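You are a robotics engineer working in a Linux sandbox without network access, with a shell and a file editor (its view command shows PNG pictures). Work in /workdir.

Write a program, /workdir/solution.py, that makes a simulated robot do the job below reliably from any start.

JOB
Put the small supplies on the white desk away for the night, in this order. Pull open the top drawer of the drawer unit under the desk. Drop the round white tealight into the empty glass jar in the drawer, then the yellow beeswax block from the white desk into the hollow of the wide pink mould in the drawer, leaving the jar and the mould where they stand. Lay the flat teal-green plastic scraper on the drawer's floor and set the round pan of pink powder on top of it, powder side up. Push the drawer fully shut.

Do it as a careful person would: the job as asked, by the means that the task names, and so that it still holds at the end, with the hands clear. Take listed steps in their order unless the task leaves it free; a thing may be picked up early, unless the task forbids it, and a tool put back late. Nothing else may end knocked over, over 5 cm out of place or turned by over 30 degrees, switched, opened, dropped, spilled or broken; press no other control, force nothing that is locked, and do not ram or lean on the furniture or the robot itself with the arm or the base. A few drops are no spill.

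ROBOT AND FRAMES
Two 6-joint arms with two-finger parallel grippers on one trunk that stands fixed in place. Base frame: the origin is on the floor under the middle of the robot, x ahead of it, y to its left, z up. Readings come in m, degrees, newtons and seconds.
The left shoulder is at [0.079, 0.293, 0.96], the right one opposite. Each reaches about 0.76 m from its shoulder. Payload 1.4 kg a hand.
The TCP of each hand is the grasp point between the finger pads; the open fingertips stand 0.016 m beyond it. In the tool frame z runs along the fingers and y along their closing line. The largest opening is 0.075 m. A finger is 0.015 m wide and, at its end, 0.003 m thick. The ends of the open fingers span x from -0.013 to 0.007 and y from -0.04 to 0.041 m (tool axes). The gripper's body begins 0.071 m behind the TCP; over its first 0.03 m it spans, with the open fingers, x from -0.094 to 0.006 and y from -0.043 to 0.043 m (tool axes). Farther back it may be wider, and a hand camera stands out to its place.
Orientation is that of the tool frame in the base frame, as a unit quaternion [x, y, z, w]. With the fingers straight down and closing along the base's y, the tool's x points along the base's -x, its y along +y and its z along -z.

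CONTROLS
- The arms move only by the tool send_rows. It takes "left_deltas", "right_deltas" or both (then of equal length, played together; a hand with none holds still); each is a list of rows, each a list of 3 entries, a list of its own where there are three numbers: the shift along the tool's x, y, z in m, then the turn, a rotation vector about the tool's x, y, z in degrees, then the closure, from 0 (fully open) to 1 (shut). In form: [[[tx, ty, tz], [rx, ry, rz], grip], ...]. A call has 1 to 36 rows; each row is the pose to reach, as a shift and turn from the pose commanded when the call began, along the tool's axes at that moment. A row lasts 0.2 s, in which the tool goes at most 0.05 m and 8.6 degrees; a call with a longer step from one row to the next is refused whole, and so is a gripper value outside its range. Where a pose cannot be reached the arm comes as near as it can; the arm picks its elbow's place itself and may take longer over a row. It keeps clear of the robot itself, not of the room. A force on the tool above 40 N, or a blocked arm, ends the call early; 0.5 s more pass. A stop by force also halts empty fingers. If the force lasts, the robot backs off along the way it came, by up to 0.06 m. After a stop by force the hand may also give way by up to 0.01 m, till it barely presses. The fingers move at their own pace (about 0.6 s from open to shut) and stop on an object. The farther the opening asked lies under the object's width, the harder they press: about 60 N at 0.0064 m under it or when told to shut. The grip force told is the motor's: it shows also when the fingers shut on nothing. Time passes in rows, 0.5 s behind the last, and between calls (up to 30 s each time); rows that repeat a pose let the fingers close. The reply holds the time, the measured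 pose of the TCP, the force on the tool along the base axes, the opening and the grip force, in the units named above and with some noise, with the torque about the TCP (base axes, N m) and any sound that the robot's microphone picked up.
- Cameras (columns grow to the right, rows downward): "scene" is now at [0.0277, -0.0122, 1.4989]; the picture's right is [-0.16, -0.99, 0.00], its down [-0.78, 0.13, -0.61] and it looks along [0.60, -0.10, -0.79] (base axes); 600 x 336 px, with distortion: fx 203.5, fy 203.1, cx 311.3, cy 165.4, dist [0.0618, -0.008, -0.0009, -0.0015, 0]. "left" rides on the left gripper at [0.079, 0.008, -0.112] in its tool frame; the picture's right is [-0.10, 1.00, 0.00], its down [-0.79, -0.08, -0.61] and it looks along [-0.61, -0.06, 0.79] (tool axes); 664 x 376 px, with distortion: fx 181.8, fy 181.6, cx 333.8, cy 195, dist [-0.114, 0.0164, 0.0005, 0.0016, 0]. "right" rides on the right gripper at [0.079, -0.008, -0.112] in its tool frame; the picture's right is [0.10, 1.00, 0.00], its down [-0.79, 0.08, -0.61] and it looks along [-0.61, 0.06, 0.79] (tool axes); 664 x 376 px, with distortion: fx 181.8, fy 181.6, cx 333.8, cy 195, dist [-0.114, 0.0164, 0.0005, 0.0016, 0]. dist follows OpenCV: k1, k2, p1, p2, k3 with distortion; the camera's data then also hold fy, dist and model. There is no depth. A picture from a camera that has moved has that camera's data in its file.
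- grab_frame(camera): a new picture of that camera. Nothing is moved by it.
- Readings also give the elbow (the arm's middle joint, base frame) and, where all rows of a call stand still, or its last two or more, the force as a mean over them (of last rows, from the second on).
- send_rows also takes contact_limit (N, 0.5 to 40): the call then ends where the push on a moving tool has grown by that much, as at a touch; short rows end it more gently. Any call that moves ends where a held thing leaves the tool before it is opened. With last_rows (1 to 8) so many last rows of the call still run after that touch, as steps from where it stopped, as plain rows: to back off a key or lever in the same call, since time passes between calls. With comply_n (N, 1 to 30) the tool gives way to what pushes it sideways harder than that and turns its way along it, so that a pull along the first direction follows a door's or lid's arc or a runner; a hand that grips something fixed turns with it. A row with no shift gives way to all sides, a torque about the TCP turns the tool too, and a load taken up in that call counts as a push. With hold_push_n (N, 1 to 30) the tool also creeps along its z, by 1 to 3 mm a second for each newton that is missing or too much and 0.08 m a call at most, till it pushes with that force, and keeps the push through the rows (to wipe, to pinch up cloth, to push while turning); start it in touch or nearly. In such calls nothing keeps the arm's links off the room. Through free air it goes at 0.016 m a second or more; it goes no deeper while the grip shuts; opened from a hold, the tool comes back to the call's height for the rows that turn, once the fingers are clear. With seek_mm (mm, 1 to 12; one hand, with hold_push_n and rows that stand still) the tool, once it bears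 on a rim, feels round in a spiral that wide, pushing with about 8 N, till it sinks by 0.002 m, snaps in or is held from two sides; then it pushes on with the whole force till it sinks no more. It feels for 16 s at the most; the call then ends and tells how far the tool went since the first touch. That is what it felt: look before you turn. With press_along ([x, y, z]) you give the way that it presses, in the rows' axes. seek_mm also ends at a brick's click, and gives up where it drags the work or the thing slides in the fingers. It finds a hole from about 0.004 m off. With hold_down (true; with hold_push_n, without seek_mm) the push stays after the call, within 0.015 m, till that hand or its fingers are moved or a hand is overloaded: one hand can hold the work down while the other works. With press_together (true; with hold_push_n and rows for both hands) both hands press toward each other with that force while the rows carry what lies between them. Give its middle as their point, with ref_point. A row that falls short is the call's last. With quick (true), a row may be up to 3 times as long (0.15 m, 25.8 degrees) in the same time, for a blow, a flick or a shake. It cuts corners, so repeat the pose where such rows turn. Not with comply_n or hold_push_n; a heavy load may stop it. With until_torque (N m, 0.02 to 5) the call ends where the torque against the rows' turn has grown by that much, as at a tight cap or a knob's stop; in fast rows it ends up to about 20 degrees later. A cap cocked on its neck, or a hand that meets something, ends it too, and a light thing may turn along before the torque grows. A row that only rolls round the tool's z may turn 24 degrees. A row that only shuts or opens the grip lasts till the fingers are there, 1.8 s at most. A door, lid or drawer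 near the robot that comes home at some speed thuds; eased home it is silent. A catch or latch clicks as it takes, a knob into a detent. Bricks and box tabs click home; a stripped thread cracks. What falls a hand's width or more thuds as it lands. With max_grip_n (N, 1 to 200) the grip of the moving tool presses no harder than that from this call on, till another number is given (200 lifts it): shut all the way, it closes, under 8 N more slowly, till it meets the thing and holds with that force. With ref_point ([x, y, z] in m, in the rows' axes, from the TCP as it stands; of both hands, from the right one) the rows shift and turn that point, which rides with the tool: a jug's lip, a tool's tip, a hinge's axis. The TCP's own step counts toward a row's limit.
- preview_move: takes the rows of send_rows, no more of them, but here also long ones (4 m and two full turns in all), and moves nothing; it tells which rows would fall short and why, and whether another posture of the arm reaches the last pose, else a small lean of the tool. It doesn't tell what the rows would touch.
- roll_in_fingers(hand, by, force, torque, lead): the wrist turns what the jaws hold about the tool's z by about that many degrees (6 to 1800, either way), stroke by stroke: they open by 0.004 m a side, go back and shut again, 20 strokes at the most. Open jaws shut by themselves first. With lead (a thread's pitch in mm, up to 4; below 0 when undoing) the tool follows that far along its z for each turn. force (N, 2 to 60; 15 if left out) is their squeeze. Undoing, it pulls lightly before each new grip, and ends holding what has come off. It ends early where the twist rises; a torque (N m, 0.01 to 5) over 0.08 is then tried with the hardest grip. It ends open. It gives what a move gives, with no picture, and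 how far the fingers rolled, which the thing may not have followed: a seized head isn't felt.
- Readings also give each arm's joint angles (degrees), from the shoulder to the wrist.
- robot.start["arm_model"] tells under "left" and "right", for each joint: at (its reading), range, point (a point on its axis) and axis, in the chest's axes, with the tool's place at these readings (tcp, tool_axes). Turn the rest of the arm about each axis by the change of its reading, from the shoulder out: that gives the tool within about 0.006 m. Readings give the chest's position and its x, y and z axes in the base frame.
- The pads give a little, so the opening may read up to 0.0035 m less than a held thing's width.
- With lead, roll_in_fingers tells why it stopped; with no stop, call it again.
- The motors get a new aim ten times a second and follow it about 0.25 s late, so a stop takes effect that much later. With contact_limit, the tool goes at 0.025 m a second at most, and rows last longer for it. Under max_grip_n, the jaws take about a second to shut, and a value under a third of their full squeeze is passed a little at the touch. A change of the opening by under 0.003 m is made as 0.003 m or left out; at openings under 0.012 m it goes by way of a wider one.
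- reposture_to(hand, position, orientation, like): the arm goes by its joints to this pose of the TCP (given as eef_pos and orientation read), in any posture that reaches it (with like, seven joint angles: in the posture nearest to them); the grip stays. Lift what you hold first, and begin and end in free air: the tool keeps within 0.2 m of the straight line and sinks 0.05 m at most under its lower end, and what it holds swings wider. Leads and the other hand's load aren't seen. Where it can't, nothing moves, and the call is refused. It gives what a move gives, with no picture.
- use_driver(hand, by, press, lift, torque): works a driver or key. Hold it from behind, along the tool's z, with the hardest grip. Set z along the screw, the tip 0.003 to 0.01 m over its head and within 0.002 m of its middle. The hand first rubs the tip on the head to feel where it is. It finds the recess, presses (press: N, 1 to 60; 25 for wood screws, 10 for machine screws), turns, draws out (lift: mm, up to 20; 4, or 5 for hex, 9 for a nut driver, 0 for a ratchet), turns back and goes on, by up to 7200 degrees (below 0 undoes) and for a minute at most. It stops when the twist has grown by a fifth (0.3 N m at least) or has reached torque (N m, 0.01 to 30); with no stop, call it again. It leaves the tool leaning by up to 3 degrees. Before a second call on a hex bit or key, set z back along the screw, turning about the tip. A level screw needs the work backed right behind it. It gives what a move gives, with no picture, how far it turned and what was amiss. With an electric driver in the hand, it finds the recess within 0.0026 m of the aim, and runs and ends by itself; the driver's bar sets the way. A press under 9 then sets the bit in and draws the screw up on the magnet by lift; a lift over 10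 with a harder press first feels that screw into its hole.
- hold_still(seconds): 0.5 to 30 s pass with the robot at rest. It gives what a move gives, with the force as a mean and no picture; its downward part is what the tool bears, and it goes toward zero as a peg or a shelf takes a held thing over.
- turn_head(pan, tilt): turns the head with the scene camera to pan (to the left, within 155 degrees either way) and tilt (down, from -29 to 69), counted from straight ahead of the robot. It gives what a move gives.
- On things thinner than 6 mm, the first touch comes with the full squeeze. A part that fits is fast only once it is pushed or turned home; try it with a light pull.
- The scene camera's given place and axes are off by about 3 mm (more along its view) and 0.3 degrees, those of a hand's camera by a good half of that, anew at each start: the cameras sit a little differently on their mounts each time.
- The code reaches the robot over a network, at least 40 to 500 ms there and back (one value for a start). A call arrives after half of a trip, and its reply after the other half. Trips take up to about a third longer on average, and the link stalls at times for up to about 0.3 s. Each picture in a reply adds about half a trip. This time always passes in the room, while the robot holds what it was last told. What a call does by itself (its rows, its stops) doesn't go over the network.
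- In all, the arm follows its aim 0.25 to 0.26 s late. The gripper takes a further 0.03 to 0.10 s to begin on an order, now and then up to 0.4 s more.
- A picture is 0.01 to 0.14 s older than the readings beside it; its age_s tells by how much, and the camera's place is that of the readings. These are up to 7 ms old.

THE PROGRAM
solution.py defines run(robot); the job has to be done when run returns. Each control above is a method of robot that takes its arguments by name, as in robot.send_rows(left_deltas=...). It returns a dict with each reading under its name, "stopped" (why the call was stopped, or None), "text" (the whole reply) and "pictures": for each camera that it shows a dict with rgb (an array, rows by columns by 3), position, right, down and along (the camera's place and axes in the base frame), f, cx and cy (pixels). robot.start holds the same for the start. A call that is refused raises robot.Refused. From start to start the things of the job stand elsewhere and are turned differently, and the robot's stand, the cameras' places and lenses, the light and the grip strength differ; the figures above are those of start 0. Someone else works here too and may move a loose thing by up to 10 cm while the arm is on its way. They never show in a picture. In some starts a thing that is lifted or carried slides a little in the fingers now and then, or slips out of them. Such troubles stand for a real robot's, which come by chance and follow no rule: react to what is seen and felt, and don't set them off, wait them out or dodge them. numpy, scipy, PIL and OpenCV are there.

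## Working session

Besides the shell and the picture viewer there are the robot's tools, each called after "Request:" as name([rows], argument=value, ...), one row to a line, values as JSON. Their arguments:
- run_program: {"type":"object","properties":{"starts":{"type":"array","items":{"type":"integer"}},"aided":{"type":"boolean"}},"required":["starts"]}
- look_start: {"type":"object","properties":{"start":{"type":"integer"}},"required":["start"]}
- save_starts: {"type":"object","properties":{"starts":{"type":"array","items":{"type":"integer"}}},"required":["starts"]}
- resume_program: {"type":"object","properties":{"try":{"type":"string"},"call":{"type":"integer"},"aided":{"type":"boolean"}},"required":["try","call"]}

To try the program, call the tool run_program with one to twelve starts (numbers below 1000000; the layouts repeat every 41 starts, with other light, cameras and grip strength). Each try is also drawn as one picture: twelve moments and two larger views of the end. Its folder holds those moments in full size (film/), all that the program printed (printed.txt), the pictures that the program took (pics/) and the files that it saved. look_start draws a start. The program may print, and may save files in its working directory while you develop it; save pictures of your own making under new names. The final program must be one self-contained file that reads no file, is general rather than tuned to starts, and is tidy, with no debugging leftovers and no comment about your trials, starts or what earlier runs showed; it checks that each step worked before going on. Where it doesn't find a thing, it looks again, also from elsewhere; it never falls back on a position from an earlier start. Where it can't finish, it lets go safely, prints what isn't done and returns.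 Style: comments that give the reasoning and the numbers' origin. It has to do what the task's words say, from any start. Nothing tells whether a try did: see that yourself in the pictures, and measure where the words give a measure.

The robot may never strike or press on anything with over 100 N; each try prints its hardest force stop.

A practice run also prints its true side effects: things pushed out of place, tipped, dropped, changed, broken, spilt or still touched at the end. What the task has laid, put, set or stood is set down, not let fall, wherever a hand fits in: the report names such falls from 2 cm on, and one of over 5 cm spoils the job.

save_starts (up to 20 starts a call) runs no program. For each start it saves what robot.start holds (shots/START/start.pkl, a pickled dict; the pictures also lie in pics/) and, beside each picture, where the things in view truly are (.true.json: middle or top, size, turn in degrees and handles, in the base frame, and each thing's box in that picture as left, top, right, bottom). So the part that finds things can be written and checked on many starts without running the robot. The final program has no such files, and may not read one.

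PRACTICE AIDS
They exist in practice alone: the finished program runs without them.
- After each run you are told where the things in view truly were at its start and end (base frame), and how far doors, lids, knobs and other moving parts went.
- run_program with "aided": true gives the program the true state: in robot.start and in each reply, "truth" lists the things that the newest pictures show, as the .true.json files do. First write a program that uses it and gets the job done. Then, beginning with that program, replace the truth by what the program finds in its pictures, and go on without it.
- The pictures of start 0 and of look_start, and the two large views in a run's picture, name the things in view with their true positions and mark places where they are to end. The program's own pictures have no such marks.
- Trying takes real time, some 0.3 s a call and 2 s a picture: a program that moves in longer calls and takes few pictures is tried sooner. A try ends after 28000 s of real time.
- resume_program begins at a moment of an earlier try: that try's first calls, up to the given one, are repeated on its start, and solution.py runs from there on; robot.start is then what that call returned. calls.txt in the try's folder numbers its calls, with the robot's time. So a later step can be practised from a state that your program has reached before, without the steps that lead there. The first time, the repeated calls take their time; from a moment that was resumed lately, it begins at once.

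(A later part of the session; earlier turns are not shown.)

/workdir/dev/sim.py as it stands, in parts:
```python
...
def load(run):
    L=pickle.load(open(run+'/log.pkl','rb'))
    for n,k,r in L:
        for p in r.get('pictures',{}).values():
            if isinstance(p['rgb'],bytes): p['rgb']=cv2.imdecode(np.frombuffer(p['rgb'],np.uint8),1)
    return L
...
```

Request:
run_program(starts=[480479,482474,461639,480371,949563,239059,884070,194186,79659,313097,820901])

```text
start 480479: the program ran to its end; ended at 639 s after 290 calls; force stops 0; side effects: none; picture: runs/047_start480479/film.png
truly, at the start (base frame, m): top drawer unit drawer middle [0.84, 0.162, 0.554], slid to 0.0 (shut 0.0, open 0.535); tealight middle [0.496, 0.151, 0.758], turned -144.0 degrees; yellow beeswax block middle [0.725, 0.203, 0.758], turned 144.0 degrees; green plastic wax scraper middle [0.712, 0.298, 0.753], turned 61.0 degrees; pan of pink mica middle [0.56, 0.299, 0.756], turned 38.0 degrees; warming plate middle [0.512, 0.744, 0.804], turned -43.0 degrees; grey petal veiner middle [0.366, 0.911, 0.764], turned -38.0 degrees; blue hand fan middle [0.691, 0.617, 0.768], turned -29.0 degrees
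truly, at the end (base frame, m): top drawer unit drawer middle [0.84, 0.162, 0.554], slid to -0.0 (shut 0.0, open 0.535); small weighing cup middle [-0.149, 0.665, 0.773], turned -45.0 degrees; tub of wax pellets middle [-0.269, 0.622, 0.785], turned 15.0 degrees
truly, parts that move: top drawer unit drawer slides from 0 (shut) to 535 (open) mm: 0 at the start, 0 to 535 on the way, -0 at the end; middle drawer unit drawer slides from 0 (shut) to 535 (open) mm: 0 at the start, 0 to 0 on the way, 0 at the end; back wick peg jaw turns from 0 (shut) to 14 (open) degrees: -0 at the start, -0 to -0 on the way, -0 at the end; middle wick peg jaw turns from 0 (shut) to 14 (open) degrees: -0 at the start, -0 to -0 on the way, -0 at the end; front wick peg jaw turns from 0 (shut) to 14 (open) degrees: -0 at the start, -0 to -0 on the way, -0 at the end; dial turns from 0 (shut) to 355 (open) degrees: 0 at the start, 0 to 0 on the way, 0 at the end; wick case lid turns from 0 (shut) to 125 (open) degrees: -0 at the start, -0 to -0 on the way, -0 at the end; fan rotor turns from 0 (shut) to 360 (open) degrees: 0 at the start, 0 to 0 on the way, 0 at the end

start 482474: the program ran to its end; ended at 453 s after 220 calls; force stops 0; side effects: none; picture: runs/047_start482474/film.png
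truly, at the start (base frame, m): top drawer unit drawer middle [0.84, 0.303, 0.554], slid to 0.0 (shut 0.0, open 0.535); tealight middle [0.611, 0.309, 0.758], turned 61.0 degrees; yellow beeswax block middle [0.65, 0.169, 0.758], turned -45.0 degrees; green plastic wax scraper middle [0.662, 0.513, 0.753], turned -149.0 degrees; pan of pink mica middle [0.521, 0.405, 0.756], turned -131.0 degrees; red glue tape roller middle [0.777, 0.298, 0.758], turned -45.0 degrees
truly, at the end (base frame, m): top drawer unit drawer middle [0.84, 0.303, 0.554], slid to -0.0 (shut 0.0, open 0.535)
truly, parts that move: top drawer unit drawer slides from 0 (shut) to 535 (open) mm: 0 at the start, 0 to 535 on the way, -0 at the end; middle drawer unit drawer slides from 0 (shut) to 535 (open) mm: 0 at the start, 0 to 0 on the way, 0 at the end; back wick peg jaw turns from 0 (shut) to 14 (open) degrees: -0 at the start, -0 to -0 on the way, -0 at the end; middle wick peg jaw turns from 0 (shut) to 14 (open) degrees: -0 at the start, -0 to -0 on the way, -0 at the end; front wick peg jaw turns from 0 (shut) to 14 (open) degrees: -0 at the start, -0 to -0 on the way, -0 at the end; dial turns from 0 (shut) to 355 (open) degrees: 0 at the start, 0 to 0 on the way, 0 at the end; fan rotor turns from 0 (shut) to 360 (open) degrees: 0 at the start, 0 to 0 on the way, 0 at the end; wick case lid turns from 0 (shut) to 125 (open) degrees: -0 at the start, -0 to -0 on the way, -0 at the end

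start 461639: the program ran to its end; ended at 511 s after 228 calls; force stops 0; side effects: none; picture: runs/047_start461639/film.png
truly, at the start (base frame, m): top drawer unit drawer middle [0.52, -0.508, 0.554], slid to 0.0 (shut 0.0, open 0.535); tealight middle [0.608, -0.425, 0.758], turned -72.0 degrees; yellow beeswax block middle [0.515, -0.33, 0.758], turned -105.0 degrees; green plastic wax scraper middle [0.544, -0.53, 0.753], turned 102.0 degrees; pan of pink mica middle [0.733, -0.353, 0.756], turned -154.0 degrees; warming plate plug middle [0.342, -0.674, 0.807], turned 180.0 degrees; red glue tape roller middle [0.405, -0.533, 0.758], turned 180.0 degrees; dial middle [0.51, -0.7, 0.798], turned to 0.0 degrees (shut 0.0, open 355.0); kitchen timer middle [0.51, -0.7, 0.767], turned 180.0 degrees
truly, at the end (base frame, m): top drawer unit drawer middle [0.52, -0.508, 0.554], slid to -0.0 (shut 0.0, open 0.535); warming plate plug middle [0.342, -0.674, 0.807], turned 180.0 degrees; red glue tape roller middle [0.405, -0.533, 0.758], turned 180.0 degrees
truly, parts that move: top drawer unit drawer slides from 0 (shut) to 535 (open) mm: 0 at the start, 0 to 535 on the way, -0 at the end; dial turns from 0 (shut) to 355 (open) degrees: 0 at the start, 0 to 0 on the way, 0 at the end; middle drawer unit drawer slides from 0 (shut) to 535 (open) mm: 0 at the start, 0 to 0 on the way, 0 at the end; back wick peg jaw turns from 0 (shut) to 14 (open) degrees: -0 at the start, -0 to -0 on the way, -0 at the end; middle wick peg jaw turns from 0 (shut) to 14 (open) degrees: -0 at the start, -0 to -0 on the way, -0 at the end; front wick peg jaw turns from 0 (shut) to 14 (open) degrees: -0 at the start, -0 to -0 on the way, -0 at the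 end; wick case lid turns from 0 (shut) to 125 (open) degrees: -0 at the start, -0 to -0 on the way, -0 at the end

start 480371: the program ran to its end; ended at 368 s after 212 calls; force stops 0; side effects: none; picture: runs/047_start480371/film.png
truly, at the start (base frame, m): top drawer unit drawer middle [0.43, 0.458, 0.554], slid to 0.0 (shut 0.0, open 0.535); tealight middle [0.337, 0.229, 0.758], turned 64.0 degrees; yellow beeswax block middle [0.643, 0.239, 0.758], turned -13.0 degrees; green plastic wax scraper middle [0.522, 0.414, 0.753], turned 107.0 degrees; pan of pink mica middle [0.314, 0.406, 0.756], turned -40.0 degrees; warming plate cord middle [0.29, 0.549, 0.757]; red glue tape roller middle [0.612, 0.41, 0.758], turned 0.0 degrees; dial middle [0.44, 0.65, 0.798], turned to 0.0 degrees (shut 0.0, open 355.0); kitchen timer middle [0.44, 0.65, 0.767], turned 0.0 degrees; warming plate plug middle [0.608, 0.624, 0.807], turned 0.0 degrees
truly, at the end (base frame, m): top drawer unit drawer middle [0.43, 0.458, 0.554], slid to -0.0 (shut 0.0, open 0.535); tealight middle [0.521, 0.457, 0.553], turned 34.0 degrees; spare candle jar middle [0.528, 0.457, 0.571], turned 168.0 degrees; yellow beeswax block middle [0.41, 0.64, 0.56], turned 30.0 degrees; flat pink lotus mould middle [0.408, 0.639, 0.555], turned -177.0 degrees; green plastic wax scraper middle [0.346, 0.509, 0.541], turned 45.0 degrees; pan of pink mica middle [0.348, 0.509, 0.55], turned -84.0 degrees; fan button middle [0.009, 0.654, 0.779], slid to -0.0 (shut 0.0, open 0.002); blue hand fan middle [0.003, 0.675, 0.768], turned 16.0 degrees; fan rotor middle [-0.011, 0.723, 0.768], turned to 0.0 degrees (shut 0.0, open 360.0); warming plate cord middle [0.29,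 0.549, 0.757]; warming plate middle [-0.213, 0.638, 0.804], turned 2.0 degrees; wick case lid middle [0.255, 0.818, 0.785], turned to -0.0 degrees (shut 0.0, open 125.0); cream wick case middle [0.257, 0.815, 0.765], turned -13.0 degrees
truly, parts that move: top drawer unit drawer slides from 0 (shut) to 535 (open) mm: 0 at the start, 0 to 535 on the way, -0 at the end; dial turns from 0 (shut) to 355 (open) degrees: 0 at the start, 0 to 0 on the way, 0 at the end; fan button slides from 0 (shut) to 2 (open) mm: -0 at the start, -0 to -0 on the way, -0 at the end; fan rotor turns from 0 (shut) to 360 (open) degrees: 0 at the start, 0 to 0 on the way, 0 at the end; wick case lid turns from 0 (shut) to 125 (open) degrees: -0 at the start, -0 to -0 on the way, -0 at the end; scale lamp key slides from 0 (shut) to 2 (open) mm: -0 at the start, -0 to -0 on the way, -0 at the end; middle drawer unit drawer slides from 0 (shut) to 535 (open) mm: 0 at the start, 0 to 0 on the way, 0 at the end; back wick peg jaw turns from 0 (shut) to 14 (open) degrees: -0 at the start, -0 to -0 on the way, -0 at the end

start 949563: the program ran to its end; ended at 609 s after 312 calls; force stops 0; side effects: none; picture: runs/047_start949563/film.png
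truly, at the start (base frame, m): top drawer unit drawer middle [0.84, 0.162, 0.554], slid to 0.0 (shut 0.0, open 0.535); tealight middle [0.54, 0.112, 0.758], turned 133.0 degrees; yellow beeswax block middle [0.607, 0.051, 0.758], turned 131.0 degrees; green plastic wax scraper middle [0.72, 0.048, 0.753], turned -96.0 degrees; pan of pink mica middle [0.717, 0.256, 0.756], turned 129.0 degrees; warming plate middle [0.512, 0.744, 0.804], turned -43.0 degrees
truly, at the end (base frame, m): top drawer unit drawer middle [0.84, 0.162, 0.554], slid to 0.0 (shut 0.0, open 0.535); yellow beeswax block middle [0.942, 0.339, 0.56], turned 134.0 degrees; flat pink lotus mould middle [0.94, 0.341, 0.555], turned 124.0 degrees; pan of pink mica middle [0.809, 0.259, 0.55], turned 143.0 degrees
truly, parts that move: top drawer unit drawer slides from 0 (shut) to 535 (open) mm: 0 at the start, 0 to 535 on the way, 0 at the end; middle drawer unit drawer slides from 0 (shut) to 535 (open) mm: 0 at the start, 0 to 0 on the way, 0 at the end; back wick peg jaw turns from 0 (shut) to 14 (open) degrees: -0 at the start, -0 to -0 on the way, -0 at the end; middle wick peg jaw turns from 0 (shut) to 14 (open) degrees: -0 at the start, -0 to -0 on the way, -0 at the end; front wick peg jaw turns from 0 (shut) to 14 (open) degrees: -0 at the start, -0 to -0 on the way, -0 at the end; dial turns from 0 (shut) to 355 (open) degrees: 0 at the start, 0 to 0 on the way, 0 at the end; wick case lid turns from 0 (shut) to 125 (open) degrees: -0 at the start, -0 to -0 on the way, -0 at the end

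start 239059: the program ran to its end; ended at 437 s after 221 calls; force stops 0; side effects: none; picture: runs/047_start239059/film.png
truly, at the start (base frame, m): top drawer unit drawer middle [0.48, 0.608, 0.554], slid to 0.0 (shut 0.0, open 0.535); tealight middle [0.58, 0.542, 0.758], turned -175.0 degrees; yellow beeswax block middle [0.592, 0.43, 0.758], turned -25.0 degrees; green plastic wax scraper middle [0.412, 0.632, 0.753], turned 7.0 degrees; pan of pink mica middle [0.265, 0.558, 0.756], turned -78.0 degrees; warming plate cord middle [0.34, 0.699, 0.757]; fan button middle [0.059, 0.804, 0.779], slid to -0.0 (shut 0.0, open 0.002); blue hand fan middle [0.053, 0.825, 0.768], turned 16.0 degrees; fan rotor middle [0.039, 0.873, 0.768], turned to 0.0 degrees (shut 0.0, open 360.0); dial middle [0.49, 0.8, 0.798], turned to 0.0 degrees (shut 0.0, open 355.0); kitchen timer middle [0.49, 0.8, 0.767], turned 0.0 degrees; wick case lid middle [0.305, 0.968, 0.785], turned to -0.0 degrees (shut 0.0, open 125.0); cream wick case middle [0.307, 0.965, 0.765], turned -13.0 degrees; warming plate middle [-0.163, 0.788, 0.804], turned 2.0 degrees; wax chunk middle [0.127, 1.033, 0.797], turned 63.0 degrees; scale lamp key middle [0.233, 1.032, 0.782], slid to -0.0 (shut 0.0, open 0.002)
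truly, at the end (base frame, m): top drawer unit drawer middle [0.48, 0.608, 0.554], slid to 0.0 (shut 0.0, open 0.535); blue hand fan middle [0.053, 0.825, 0.768], turned 16.0 degrees; warming plate middle [-0.163, 0.788, 0.804], turned 2.0 degrees; warming plate cord middle [0.34, 0.699, 0.757]
truly, parts that move: top drawer unit drawer slides from 0 (shut) to 535 (open) mm: 0 at the start, 0 to 535 on the way, 0 at the end; fan button slides from 0 (shut) to 2 (open) mm: -0 at the start, -0 to -0 on the way, -0 at the end; fan rotor turns from 0 (shut) to 360 (open) degrees: 0 at the start, 0 to 0 on the way, 0 at the end; dial turns from 0 (shut) to 355 (open) degrees: 0 at the start, 0 to 0 on the way, 0 at the end; wick case lid turns from 0 (shut) to 125 (open) degrees: -0 at the start, -0 to -0 on the way, -0 at the end; scale lamp key slides from 0 (shut) to 2 (open) mm: -0 at the start, -0 to -0 on the way, -0 at the end; middle drawer unit drawer slides from 0 (shut) to 535 (open) mm: 0 at the start, 0 to 0 on the way, 0 at the end; back wick peg jaw turns from 0 (shut) to 14 (open) degrees: -0 at the start, -0 to -0 on the way, -0 at the end

start 884070: the program ran to its end; ended at 422 s after 219 calls; force stops 0; side effects: none; picture: runs/047_start884070/film.png
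truly, at the start (base frame, m): top drawer unit drawer middle [0.47, -0.558, 0.554], slid to 0.0 (shut 0.0, open 0.535); tealight middle [0.473, -0.433, 0.758], turned 171.0 degrees; yellow beeswax block middle [0.434, -0.337, 0.758], turned 150.0 degrees; green plastic wax scraper middle [0.404, -0.543, 0.753], turned 91.0 degrees; pan of pink mica middle [0.73, -0.329, 0.756], turned 45.0 degrees; red glue tape roller middle [0.355, -0.464, 0.758], turned 180.0 degrees; warming plate plug middle [0.292, -0.724, 0.807], turned 180.0 degrees; dial middle [0.46, -0.75, 0.798], turned to 0.0 degrees (shut 0.0, open 355.0); kitchen timer middle [0.46, -0.75, 0.767], turned 180.0 degrees
truly, at the end (base frame, m): top drawer unit drawer middle [0.47, -0.558, 0.554], slid to -0.0 (shut 0.0, open 0.535); warming plate plug middle [0.292, -0.724, 0.807], turned 180.0 degrees; red glue tape roller middle [0.355, -0.464, 0.758], turned 180.0 degrees
truly, parts that move: top drawer unit drawer slides from 0 (shut) to 535 (open) mm: 0 at the start, 0 to 535 on the way, -0 at the end; dial turns from 0 (shut) to 355 (open) degrees: 0 at the start, 0 to 0 on the way, 0 at the end; middle drawer unit drawer slides from 0 (shut) to 535 (open) mm: 0 at the start, 0 to 0 on the way, 0 at the end; back wick peg jaw turns from 0 (shut) to 14 (open) degrees: -0 at the start, -0 to -0 on the way, -0 at the end; middle wick peg jaw turns from 0 (shut) to 14 (open) degrees: -0 at the start, -0 to -0 on the way, -0 at the end; front wick peg jaw turns from 0 (shut) to 14 (open) degrees: -0 at the start, -0 to -0 on the way, -0 at the end; wick case lid turns from 0 (shut) to 125 (open) degrees: -0 at the start, -0 to -0 on the way, -0 at the end

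start 194186: the program ran to its end; ended at 624 s after 345 calls; force stops 0; side effects: none; picture: runs/047_start194186/film.png
truly, at the start (base frame, m): top drawer unit drawer middle [0.84, 0.232, 0.554], slid to 0.0 (shut 0.0, open 0.535); tealight middle [0.508, 0.248, 0.758], turned 117.0 degrees; yellow beeswax block middle [0.633, 0.086, 0.758], turned 57.0 degrees; green plastic wax scraper middle [0.666, 0.299, 0.753], turned -8.0 degrees; pan of pink mica middle [0.607, 0.398, 0.756], turned 94.0 degrees
truly, at the end (base frame, m): top drawer unit drawer middle [0.84, 0.232, 0.554], slid to -0.0 (shut 0.0, open 0.535)
truly, parts that move: top drawer unit drawer slides from 0 (shut) to 535 (open) mm: 0 at the start, 0 to 535 on the way, -0 at the end; middle drawer unit drawer slides from 0 (shut) to 535 (open) mm: 0 at the start, 0 to 0 on the way, 0 at the end; back wick peg jaw turns from 0 (shut) to 14 (open) degrees: -0 at the start, -0 to -0 on the way, -0 at the end; middle wick peg jaw turns from 0 (shut) to 14 (open) degrees: -0 at the start, -0 to -0 on the way, -0 at the end; front wick peg jaw turns from 0 (shut) to 14 (open) degrees: -0 at the start, -0 to -0 on the way, -0 at the end; dial turns from 0 (shut) to 355 (open) degrees: 0 at the start, 0 to 0 on the way, 0 at the end; wick case lid turns from 0 (shut) to 125 (open) degrees: -0 at the start, -0 to -0 on the way, -0 at the end; fan rotor turns from 0 (shut) to 360 (open) degrees: 0 at the start, 0 to 0 on the way, 0 at the end
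The tealight cannot be made out in the jar, but it is neither on the desk nor beside the jar.

start 79659: the program ran to its end; ended at 525 s after 273 calls; force stops 0; side effects: none; picture: runs/047_start79659/film.png
truly, at the start (base frame, m): top drawer unit drawer middle [0.48, 0.508, 0.554], slid to 0.0 (shut 0.0, open 0.535); tealight middle [0.244, 0.272, 0.758], turned 107.0 degrees; yellow beeswax block middle [0.451, 0.38, 0.758], turned 95.0 degrees; green plastic wax scraper middle [0.213, 0.455, 0.753], turned 60.0 degrees; pan of pink mica middle [0.207, 0.366, 0.756], turned 92.0 degrees; red glue tape roller middle [0.469, 0.46, 0.758], turned 0.0 degrees; warming plate cord middle [0.34, 0.599, 0.757]
truly, at the end (base frame, m): top drawer unit drawer middle [0.48, 0.508, 0.554], slid to -0.0 (shut 0.0, open 0.535); tealight middle [0.57, 0.502, 0.553], turned 162.0 degrees; spare candle jar middle [0.57, 0.503, 0.571], turned -178.0 degrees; yellow beeswax block middle [0.463, 0.684, 0.56], turned -15.0 degrees; flat pink lotus mould middle [0.463, 0.688, 0.555], turned -174.0 degrees; green plastic wax scraper middle [0.477, 0.571, 0.541], turned -150.0 degrees; pan of pink mica middle [0.476, 0.57, 0.55], turned -28.0 degrees; blue hand fan middle [0.053, 0.725, 0.768], turned 16.0 degrees; warming plate middle [-0.163, 0.688, 0.804], turned 2.0 degrees; warming plate cord middle [0.34, 0.599, 0.757]
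truly, parts that move: top drawer unit drawer slides from 0 (shut) to 535 (open) mm: 0 at the start, 0 to 535 on the way, -0 at the end; fan rotor turns from 0 (shut) to 360 (open) degrees: 0 at the start, 0 to 0 on the way, 0 at the end; middle drawer unit drawer slides from 0 (shut) to 535 (open) mm: 0 at the start, 0 to 0 on the way, 0 at the end; front wick peg jaw turns from 0 (shut) to 14 (open) degrees: -0 at the start, -0 to -0 on the way, -0 at the end; middle wick peg jaw turns from 0 (shut) to 14 (open) degrees: -0 at the start, -0 to -0 on the way, -0 at the end; back wick peg jaw turns from 0 (shut) to 14 (open) degrees: -0 at the start, -0 to -0 on the way, -0 at the end; dial turns from 0 (shut) to 355 (open) degrees: 0 at the start, 0 to 0 on the way, 0 at the end; wick case lid turns from 0 (shut) to 125 (open) degrees: -0 at the start, -0 to -0 on the way, -0 at the end

start 313097: the program ran to its end; ended at 531 s after 292 calls; force stops 0; side effects: none; picture: runs/047_start313097/film.png
truly, at the start (base frame, m): top drawer unit drawer middle [0.84, 0.232, 0.554], slid to 0.0 (shut 0.0, open 0.535); tealight middle [0.665, 0.037, 0.758], turned 52.0 degrees; yellow beeswax block middle [0.74, -0.007, 0.758], turned 137.0 degrees; green plastic wax scraper middle [0.766, 0.254, 0.753], turned -63.0 degrees; pan of pink mica middle [0.652, 0.247, 0.756], turned -41.0 degrees
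truly, at the end (base frame, m): top drawer unit drawer middle [0.84, 0.232, 0.554], slid to 0.0 (shut 0.0, open 0.535); small weighing cup middle [-0.148, 0.735, 0.773], turned -45.0 degrees; tub of wax pellets middle [-0.269, 0.693, 0.785], turned 15.0 degrees
truly, parts that move: top drawer unit drawer slides from 0 (shut) to 535 (open) mm: 0 at the start, 0 to 535 on the way, 0 at the end; middle drawer unit drawer slides from 0 (shut) to 535 (open) mm: 0 at the start, 0 to 0 on the way, 0 at the end; back wick peg jaw turns from 0 (shut) to 14 (open) degrees: -0 at the start, -0 to -0 on the way, -0 at the end; middle wick peg jaw turns from 0 (shut) to 14 (open) degrees: -0 at the start, -0 to -0 on the way, -0 at the end; front wick peg jaw turns from 0 (shut) to 14 (open) degrees: -0 at the start, -0 to -0 on the way, -0 at the end; dial turns from 0 (shut) to 355 (open) degrees: 0 at the start, 0 to 0 on the way, 0 at the end; wick case lid turns from 0 (shut) to 125 (open) degrees: -0 at the start, -0 to -0 on the way, -0 at the end; fan button slides from 0 (shut) to 2 (open) mm: -0 at the start, -0 to -0 on the way, -0 at the end

start 820901: the program ran to its end; ended at 597 s after 297 calls; force stops 0; side effects: none; picture: runs/047_start820901/film.png
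truly, at the start (base frame, m): top drawer unit drawer middle [0.84, 0.161, 0.554], slid to 0.0 (shut 0.0, open 0.535); tealight middle [0.535, 0.176, 0.758], turned -73.0 degrees; yellow beeswax block middle [0.682, 0.1, 0.758], turned -107.0 degrees; green plastic wax scraper middle [0.725, 0.241, 0.753], turned 101.0 degrees; pan of pink mica middle [0.569, 0.383, 0.756], turned 167.0 degrees
truly, at the end (base frame, m): top drawer unit drawer middle [0.84, 0.161, 0.554], slid to -0.0 (shut 0.0, open 0.535); small weighing cup middle [-0.148, 0.665, 0.773], turned -45.0 degrees
truly, parts that move: top drawer unit drawer slides from 0 (shut) to 535 (open) mm: 0 at the start, 0 to 535 on the way, -0 at the end; middle drawer unit drawer slides from 0 (shut) to 535 (open) mm: 0 at the start, 0 to 0 on the way, 0 at the end; middle wick peg jaw turns from 0 (shut) to 14 (open) degrees: -0 at the start, -0 to -0 on the way, -0 at the end; front wick peg jaw turns from 0 (shut) to 14 (open) degrees: -0 at the start, -0 to -0 on the way, -0 at the end; back wick peg jaw turns from 0 (shut) to 14 (open) degrees: -0 at the start, -0 to -0 on the way, -0 at the end; dial turns from 0 (shut) to 355 (open) degrees: 0 at the start, 0 to 0 on the way, 0 at the end; wick case lid turns from 0 (shut) to 125 (open) degrees: -0 at the start, -0 to -0 on the way, -0 at the end; fan rotor turns from 0 (shut) to 360 (open) degrees: 0 at the start, 0 to 0 on the way, 0 at the end
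```

```bash
cd /workdir && for d in runs/047_*; do s=$(cat $d/printed.txt); [ -n "$s" ] && echo "$d: $s"; done; cat > dev/sheet2.py <<'E'
"""Per try: the hand pictures taken right after each thing was let go in the drawer (found from the gaps between picture numbers)."""
import sys,glob,json,cv2,numpy as np
out,runs=sys.argv[1],sys.argv[2:]
rows=[]
for r in runs:
    fs=sorted(f for f in glob.glob(r+'/pics/*.png') if 'scene' not in f)
    info=[]
    for f in fs:
        j=json.load(open(f[:-4]+'.json')); info.append((int(f.split('/')[-1][:3]),j['position'][2],f,j))
    # a release is a picture deep in the drawer whose successor is over the desk or at the handle, and which follows a long gap
    keep=[]
    for a,b in zip(info,info[1:]):
        if b[1]<0.80 and a[1]<0.80 and b[0]-a[0]>=7 and b[0]>80 and b[3]['along'][2]<-0.5 and np.linalg.norm(np.subtract(a[3]['position'],b[3]['position']))<0.12: keep.append(b[2])
    print(r,[k.split('/')[-1][:3] for k in keep])
    ims=[]
    for f in keep[:5]:
        im=cv2.imread(f)[0:230,182:482].copy(); cv2.putText(im,r.split('start')[-1]+' '+f.split('/')[-1][:3],(3,14),0,0.45,(0,0,255),1); ims.append(im)
    while len(ims)<5: ims.append(np.zeros((230,300,3),np.uint8))
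    rows.append(np.hstack(ims))
cv2.imwrite(out,np.vstack(rows))
E
python3 dev/sheet2.py /tmp/m.png runs/047_start{480479,482474,461639,480371,949563,239059}; python3 dev/sheet2.py /tmp/m2.png runs/047_start{884070,194186,79659,313097,820901}
```

```text
runs/047_start194186: The tealight cannot be made out in the jar, but it is neither on the desk nor beside the jar.
runs/047_start480479 []
runs/047_start482474 []
runs/047_start461639 ['168']
runs/047_start480371 ['187', '225']
runs/047_start949563 []
runs/047_start239059 ['223']
runs/047_start884070 ['111', '187']
runs/047_start194186 []
runs/047_start79659 ['209', '250', '293']
runs/047_start313097 ['250']
runs/047_start820901 []
```

View /tmp/m.png

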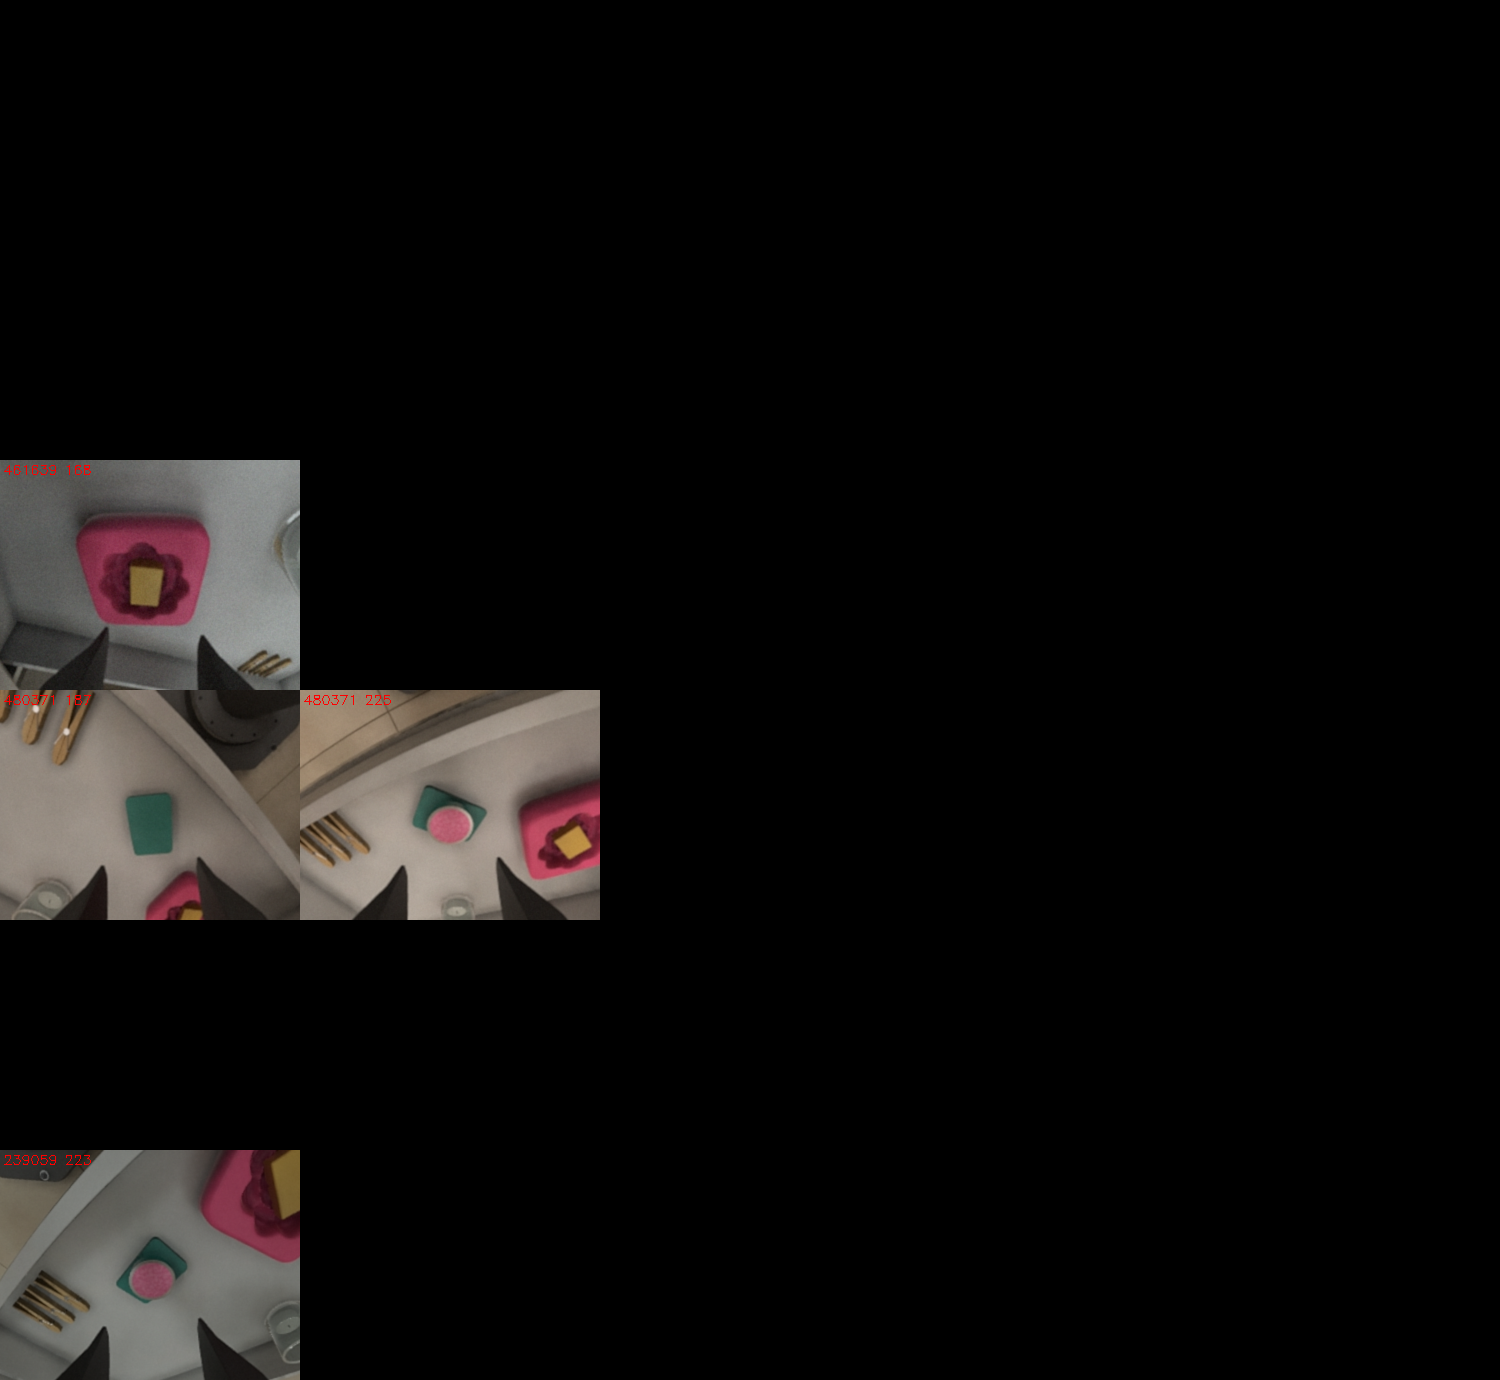

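View /tmp/m2.png

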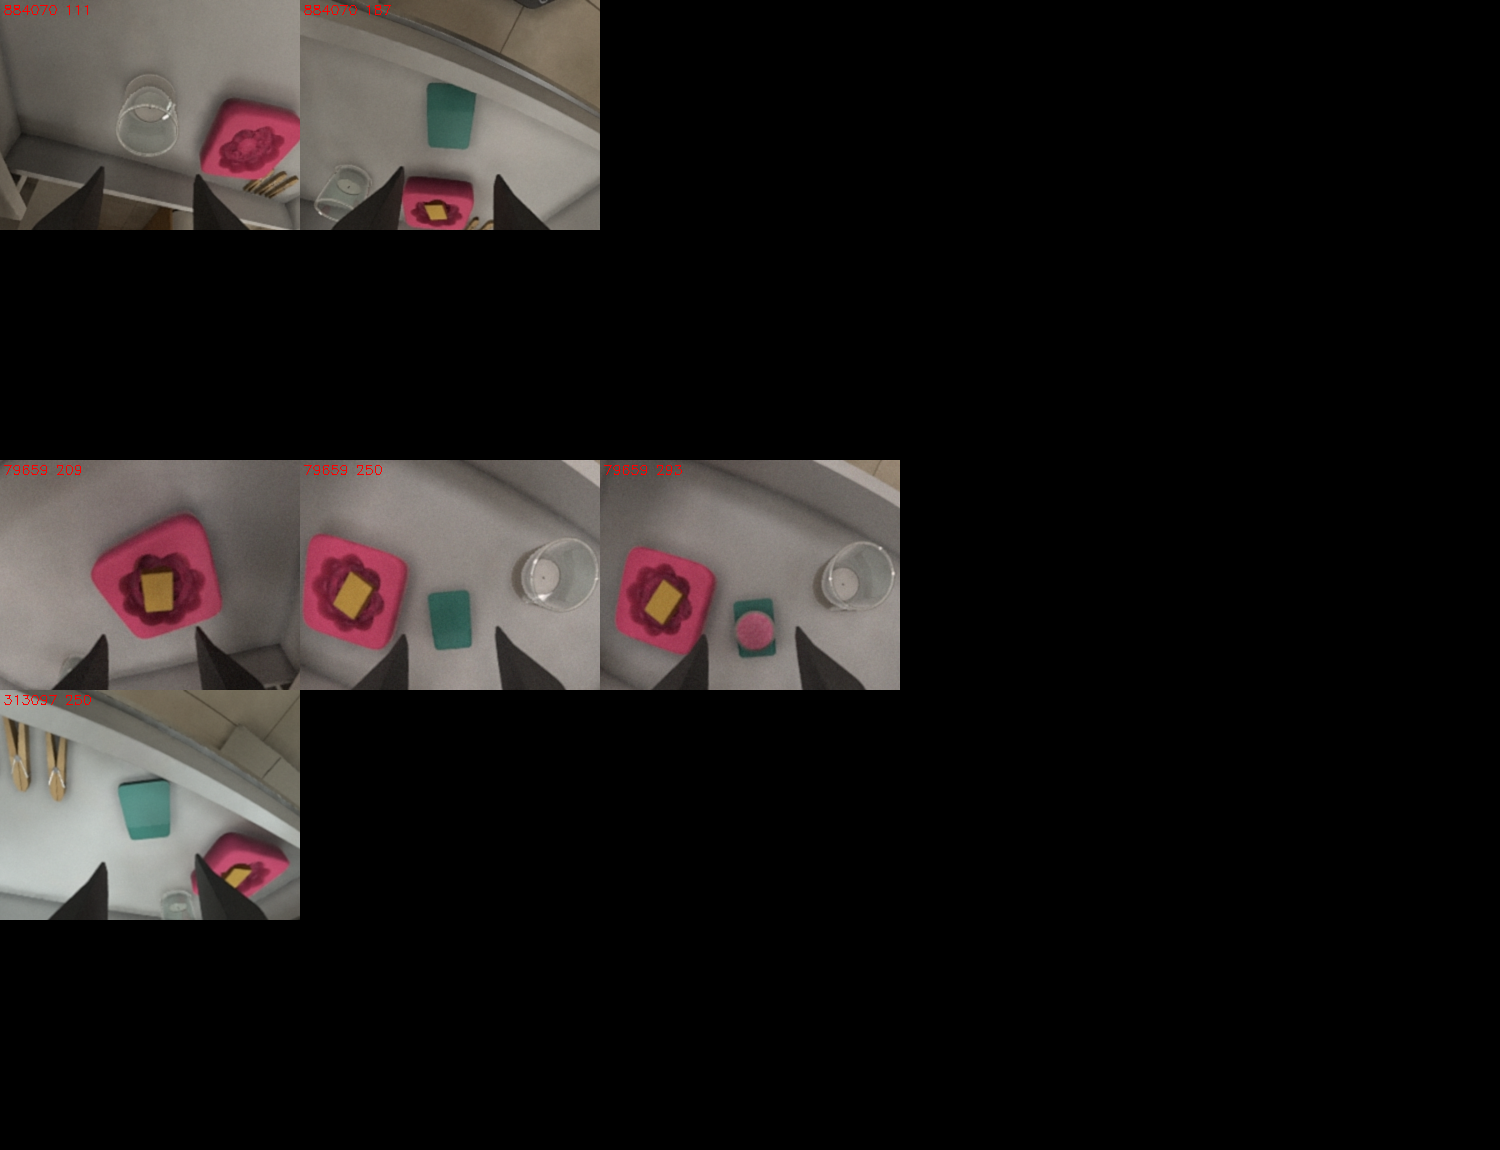

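```bash
cd /workdir && sed -i "s/b\[3\]\['along'\]\[2\]<-0.5/b[3]['along'][2]<0/; s/b\[1\]<0.80 and a\[1\]<0.80/b[1]<0.83 and a[1]<0.83/; s/<0.12: keep/<0.13: keep/; s/keep\[:5\]/keep[-5:]/" dev/sheet2.py && python3 dev/sheet2.py /tmp/m.png runs/047_start{480479,482474,461639,949563,239059};  python3 dev/sheet2.py /tmp/m2.png runs/047_start{884070,194186,313097,820901}; python3 - <<'E'
import glob,json,numpy as np
for f in sorted(glob.glob('/workdir/runs/047_start482474/pics/*.json'))[10:]:
    j=json.load(open(f)); print(f.split('/')[-1][:5],np.round(j['position'],2),round(j['along'][2],2),end='; ')
E
```

```text
runs/047_start480479 ['106', '255', '298', '332']
runs/047_start482474 ['103', '148', '185', '224']
runs/047_start461639 ['136', '168', '206', '243']
runs/047_start949563 ['094', '128', '249', '323']
runs/047_start239059 ['114', '152', '188', '223']
runs/047_start884070 ['111', '150', '187', '223', '256']
runs/047_start194186 ['140', '280', '323', '357']
runs/047_start313097 ['173', '250', '298']
runs/047_start820901 ['129', '204', '268', '305', '338']
059_s [ 0.02 -0.01  1.49] -0.89; 064_l [0.41 0.08 0.77] -0.49; 070_r [ 0.4  -0.14  0.83] -0.91; 077_l [0.48 0.24 0.83] -0.02; 080_l [0.49 0.24 0.83] -0.01; 089_l [ 0.48 -0.03  0.69] 0.0; 093_l [ 0.47 -0.03  0.68] 0.0; 103_l [ 0.47 -0.03  0.69] -0.01; 108_l [0.55 0.27 0.86] -0.16; 112_l [0.55 0.27 0.83] -0.17; 125_l [0.36 0.13 0.67] -0.18; 129_l [0.4  0.1  0.66] -0.17; 132_l [0.38 0.11 0.66] -0.17; 135_l [0.4  0.1  0.66] -0.17; 139_l [0.38 0.11 0.69] -0.17; 148_l [0.36 0.12 0.68] -0.17; 153_l [0.54 0.45 0.86] -0.17; 157_l [0.54 0.45 0.83] -0.17; 170_l [ 0.29 -0.1   0.68] -0.21; 185_l [ 0.29 -0.11  0.68] -0.22; 189_l [0.4  0.38 0.9 ] -0.49; 193_l [0.45 0.41 0.88] -0.41; 197_l [0.45 0.41 0.86] -0.41; 210_l [0.43 0.06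 0.7 ] -0.42; 213_l [0.43 0.04 0.68] -0.41; 224_l [0.43 0.06 0.71] -0.41; 229_r [ 0.2  -0.37  0.66] -0.16; 242_l [0.24 0.06 0.65] -0.19; 256_l [0.39 0.21 0.65] -0.17; 
```

View /tmp/m.png

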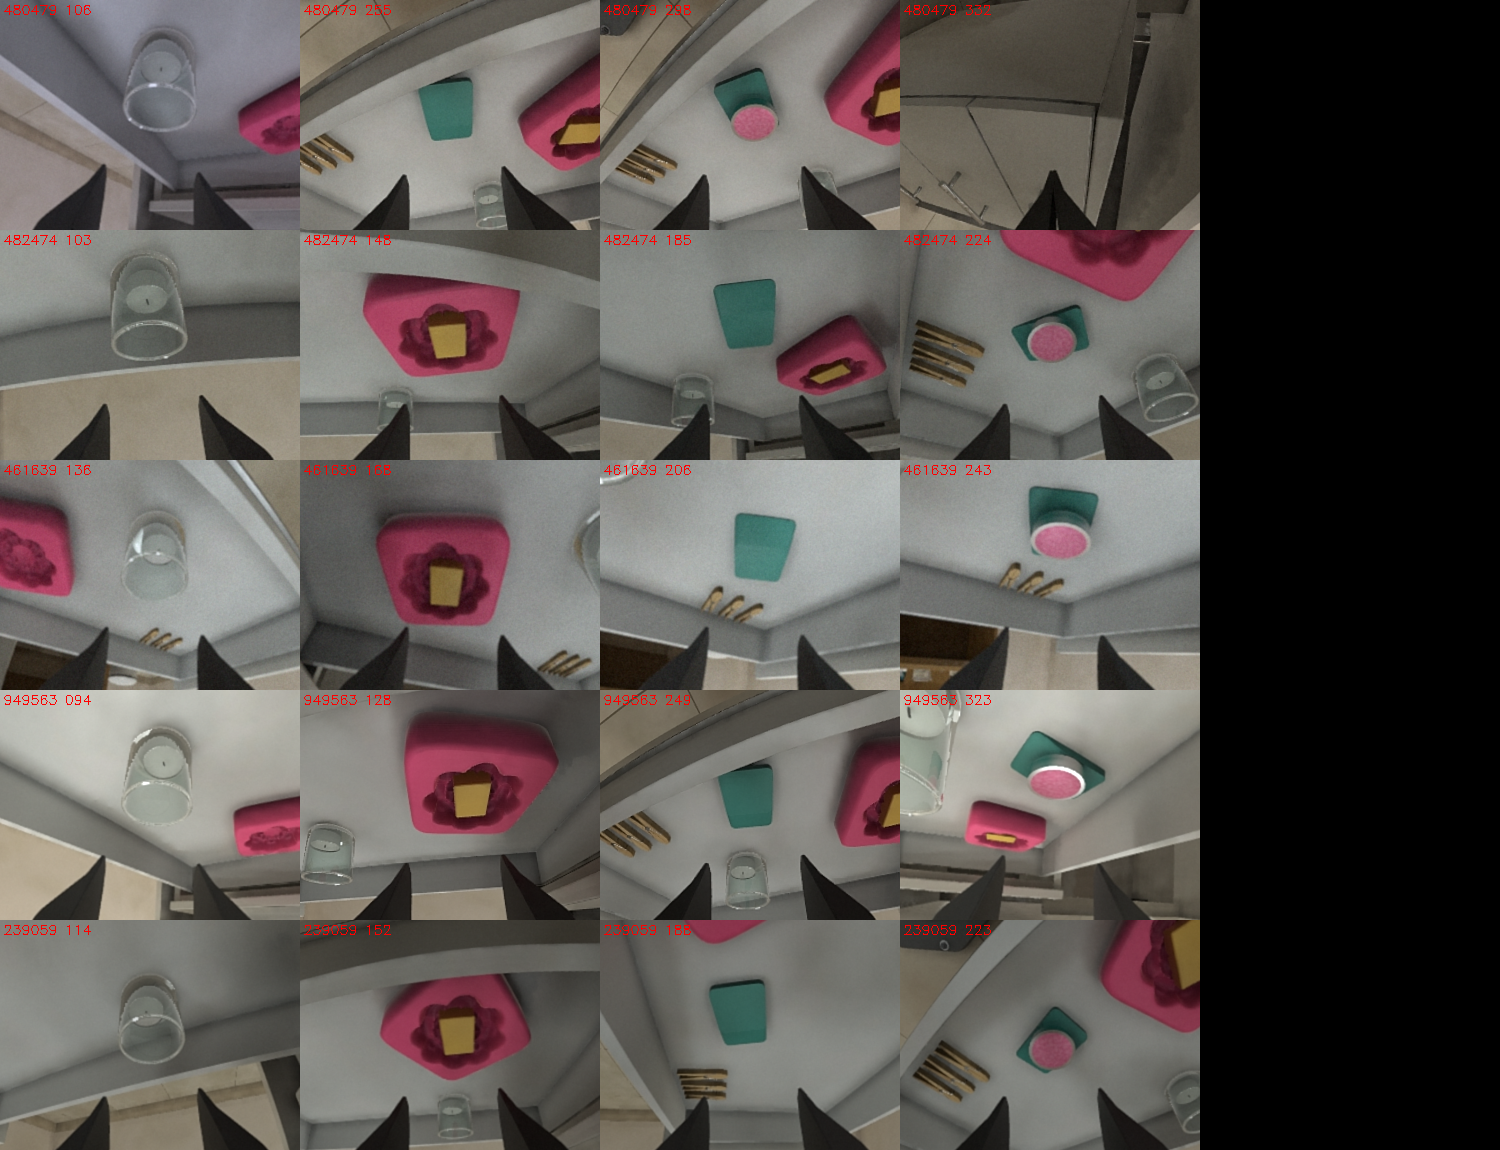

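View /tmp/m2.png

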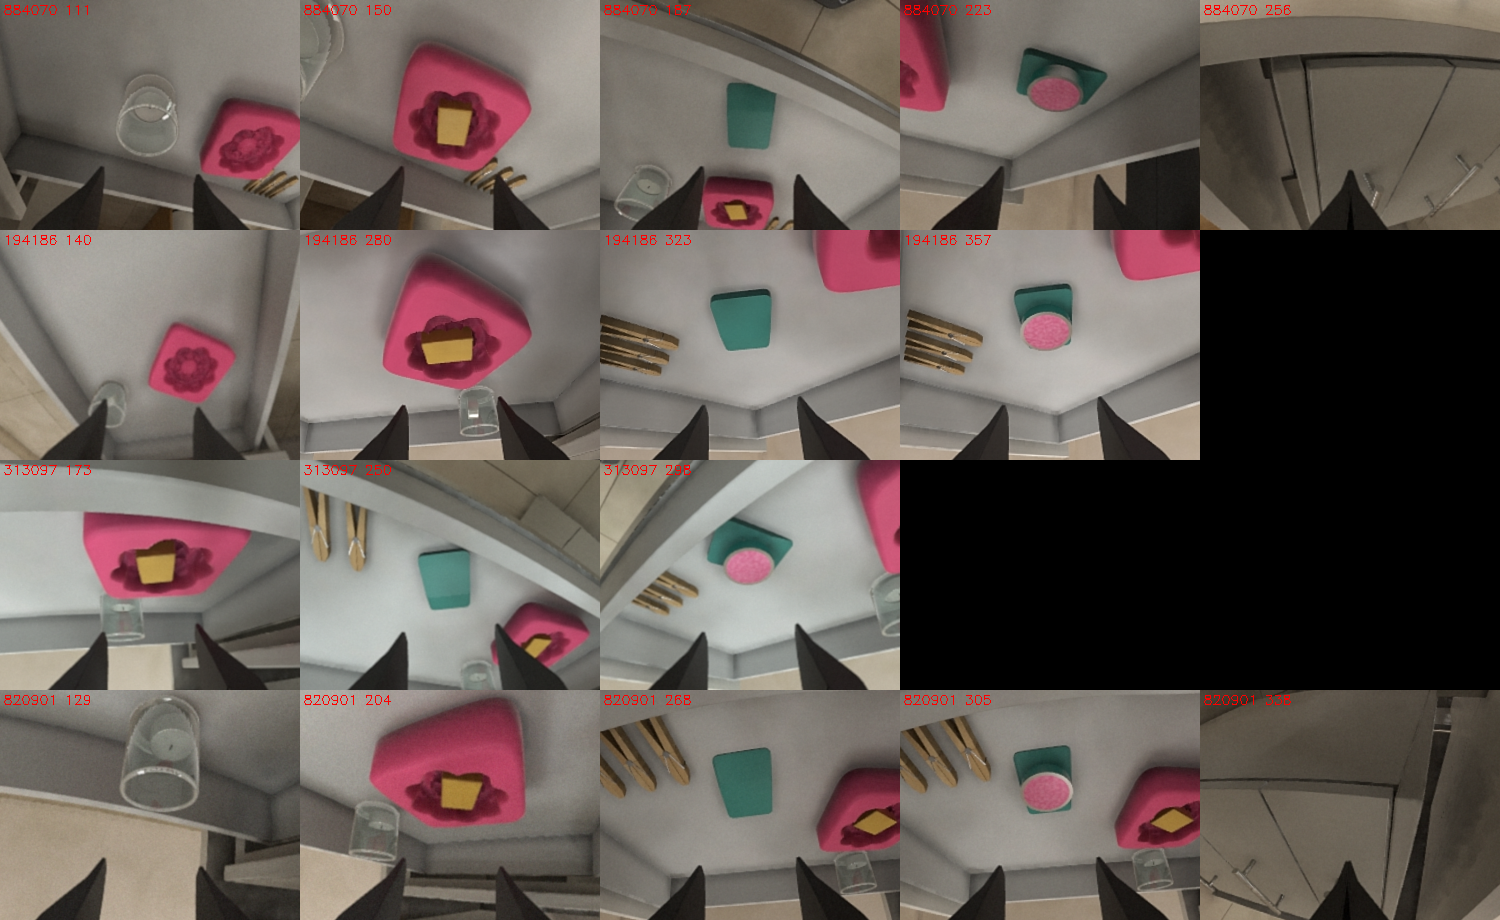

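```bash
cd /workdir && cat > solution.py <<'E'
def run(robot):
    pass
E
for s in 480479 194186; do grep grab_frame runs/047_start$s/calls.txt | tail -5 | tr '\n' ';'; ls runs/047_start$s/pics/*.png | tail -5 | xargs -n1 basename | tr '\n' ' '; echo; done; ls runs/047_start194186/pics/*.png | xargs -n1 basename | sed 's/.png//' | tr '\n' ' '
```

```text
243 517.6 s grab_frame;258 541.0 s grab_frame;264 562.6 s grab_frame;277 607.4 s grab_frame;289 630.1 s grab_frame;283_left.png 298_left.png 305_right.png 319_left.png 332_left.png 
304 525.0 s grab_frame;316 540.6 s grab_frame;321 559.5 s grab_frame;333 597.3 s grab_frame;344 616.3 s grab_frame;345_left.png 357_left.png 363_right.png 376_left.png 388_left.png 
000_left 000_right 000_scene 008_scene 010_scene 012_scene 014_left 016_right 022_left 039_right 061_scene 066_right 071_right 077_right 080_right 084_right 098_right 103_right 114_right 119_right 123_right 128_right 132_right 136_scene 140_right 145_right 149_right 154_right 158_right 163_right 166_scene 170_left 175_left 179_left 184_left 188_left 192_scene 196_right 201_right 205_right 209_right 214_right 218_right 221_scene 225_left 229_left 234_left 239_left 243_left 248_left 251_left 260_left 265_left 268_left 280_left 285_left 288_left 302_left 323_left 327_left 330_left 342_left 345_left 357_left 363_right 376_left 388_left 
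```

Request:
resume_program(try="047_start194186", call=321)

```text
start 194186: the program ran to its end; ended at 560 s after 0 calls; force stops 0; side effects: none; picture: runs/048_start194186/film.png
truly, at the start (base frame, m): top drawer unit drawer middle [0.84, 0.232, 0.554], slid to 0.0 (shut 0.0, open 0.535); tealight middle [0.508, 0.248, 0.758], turned 117.0 degrees; yellow beeswax block middle [0.633, 0.086, 0.758], turned 57.0 degrees; green plastic wax scraper middle [0.666, 0.299, 0.753], turned -8.0 degrees; pan of pink mica middle [0.607, 0.398, 0.756], turned 94.0 degrees
truly, at the end (base frame, m): top drawer unit drawer middle [0.462, -0.146, 0.554], slid to 0.535 (shut 0.0, open 0.535); tealight middle [0.647, -0.098, 0.563], turned 132.0 degrees; spare candle jar middle [0.655, -0.093, 0.571], turned 31.0 degrees; yellow beeswax block middle [0.527, -0.014, 0.56], turned 45.0 degrees; flat pink lotus mould middle [0.528, -0.01, 0.555], turned 11.0 degrees; green plastic wax scraper middle [0.431, -0.127, 0.541], turned -90.0 degrees; top drawer unit drawer inside top [0.508, -0.1, 0.537], turned -45.0 degrees; pan of pink mica middle [0.43, -0.126, 0.55], turned -11.0 degrees; wooden wick peg middle [0.283, -0.164, 0.542], turned -45.0 degrees; front wick peg jaw middle [0.29, -0.161, 0.542], turned to -0.0 degrees (shut 0.0, open 14.0); wooden wick peg middle [0.305, -0.142, 0.542], turned -42.0 degrees; middle wick peg jaw middle [0.313, -0.138, 0.542], turned to -0.0 degrees (shut 0.0, open 14.0); wooden wick peg middle [0.328, -0.119, 0.542], turned -39.0 degrees; back wick peg jaw middle [0.335, -0.115, 0.542], turned to -0.0 degrees (shut 0.0, open 14.0)
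truly, parts that move: top drawer unit drawer slides from 0 (shut) to 535 (open) mm: 0 at the start, 0 to 535 on the way, 535 at the end; middle drawer unit drawer slides from 0 (shut) to 535 (open) mm: 0 at the start, 0 to 0 on the way, 0 at the end; dial turns from 0 (shut) to 355 (open) degrees: 0 at the start, 0 to 0 on the way, 0 at the end; fan rotor turns from 0 (shut) to 360 (open) degrees: 0 at the start, 0 to 0 on the way, 0 at the end; wick case lid turns from 0 (shut) to 125 (open) degrees: -0 at the start, -0 to -0 on the way, -0 at the end; front wick peg jaw turns from 0 (shut) to 14 (open) degrees: -0 at the start, -0 to -0 on the way, -0 at the end; middle wick peg jaw turns from 0 (shut) to 14 (open) degrees: -0 at the start, -0 to -0 on the way, -0 at the end; back wick peg jaw turns from 0 (shut) to 14 (open) degrees: -0 at the start, -0 to -0 on the way, -0 at the end
```

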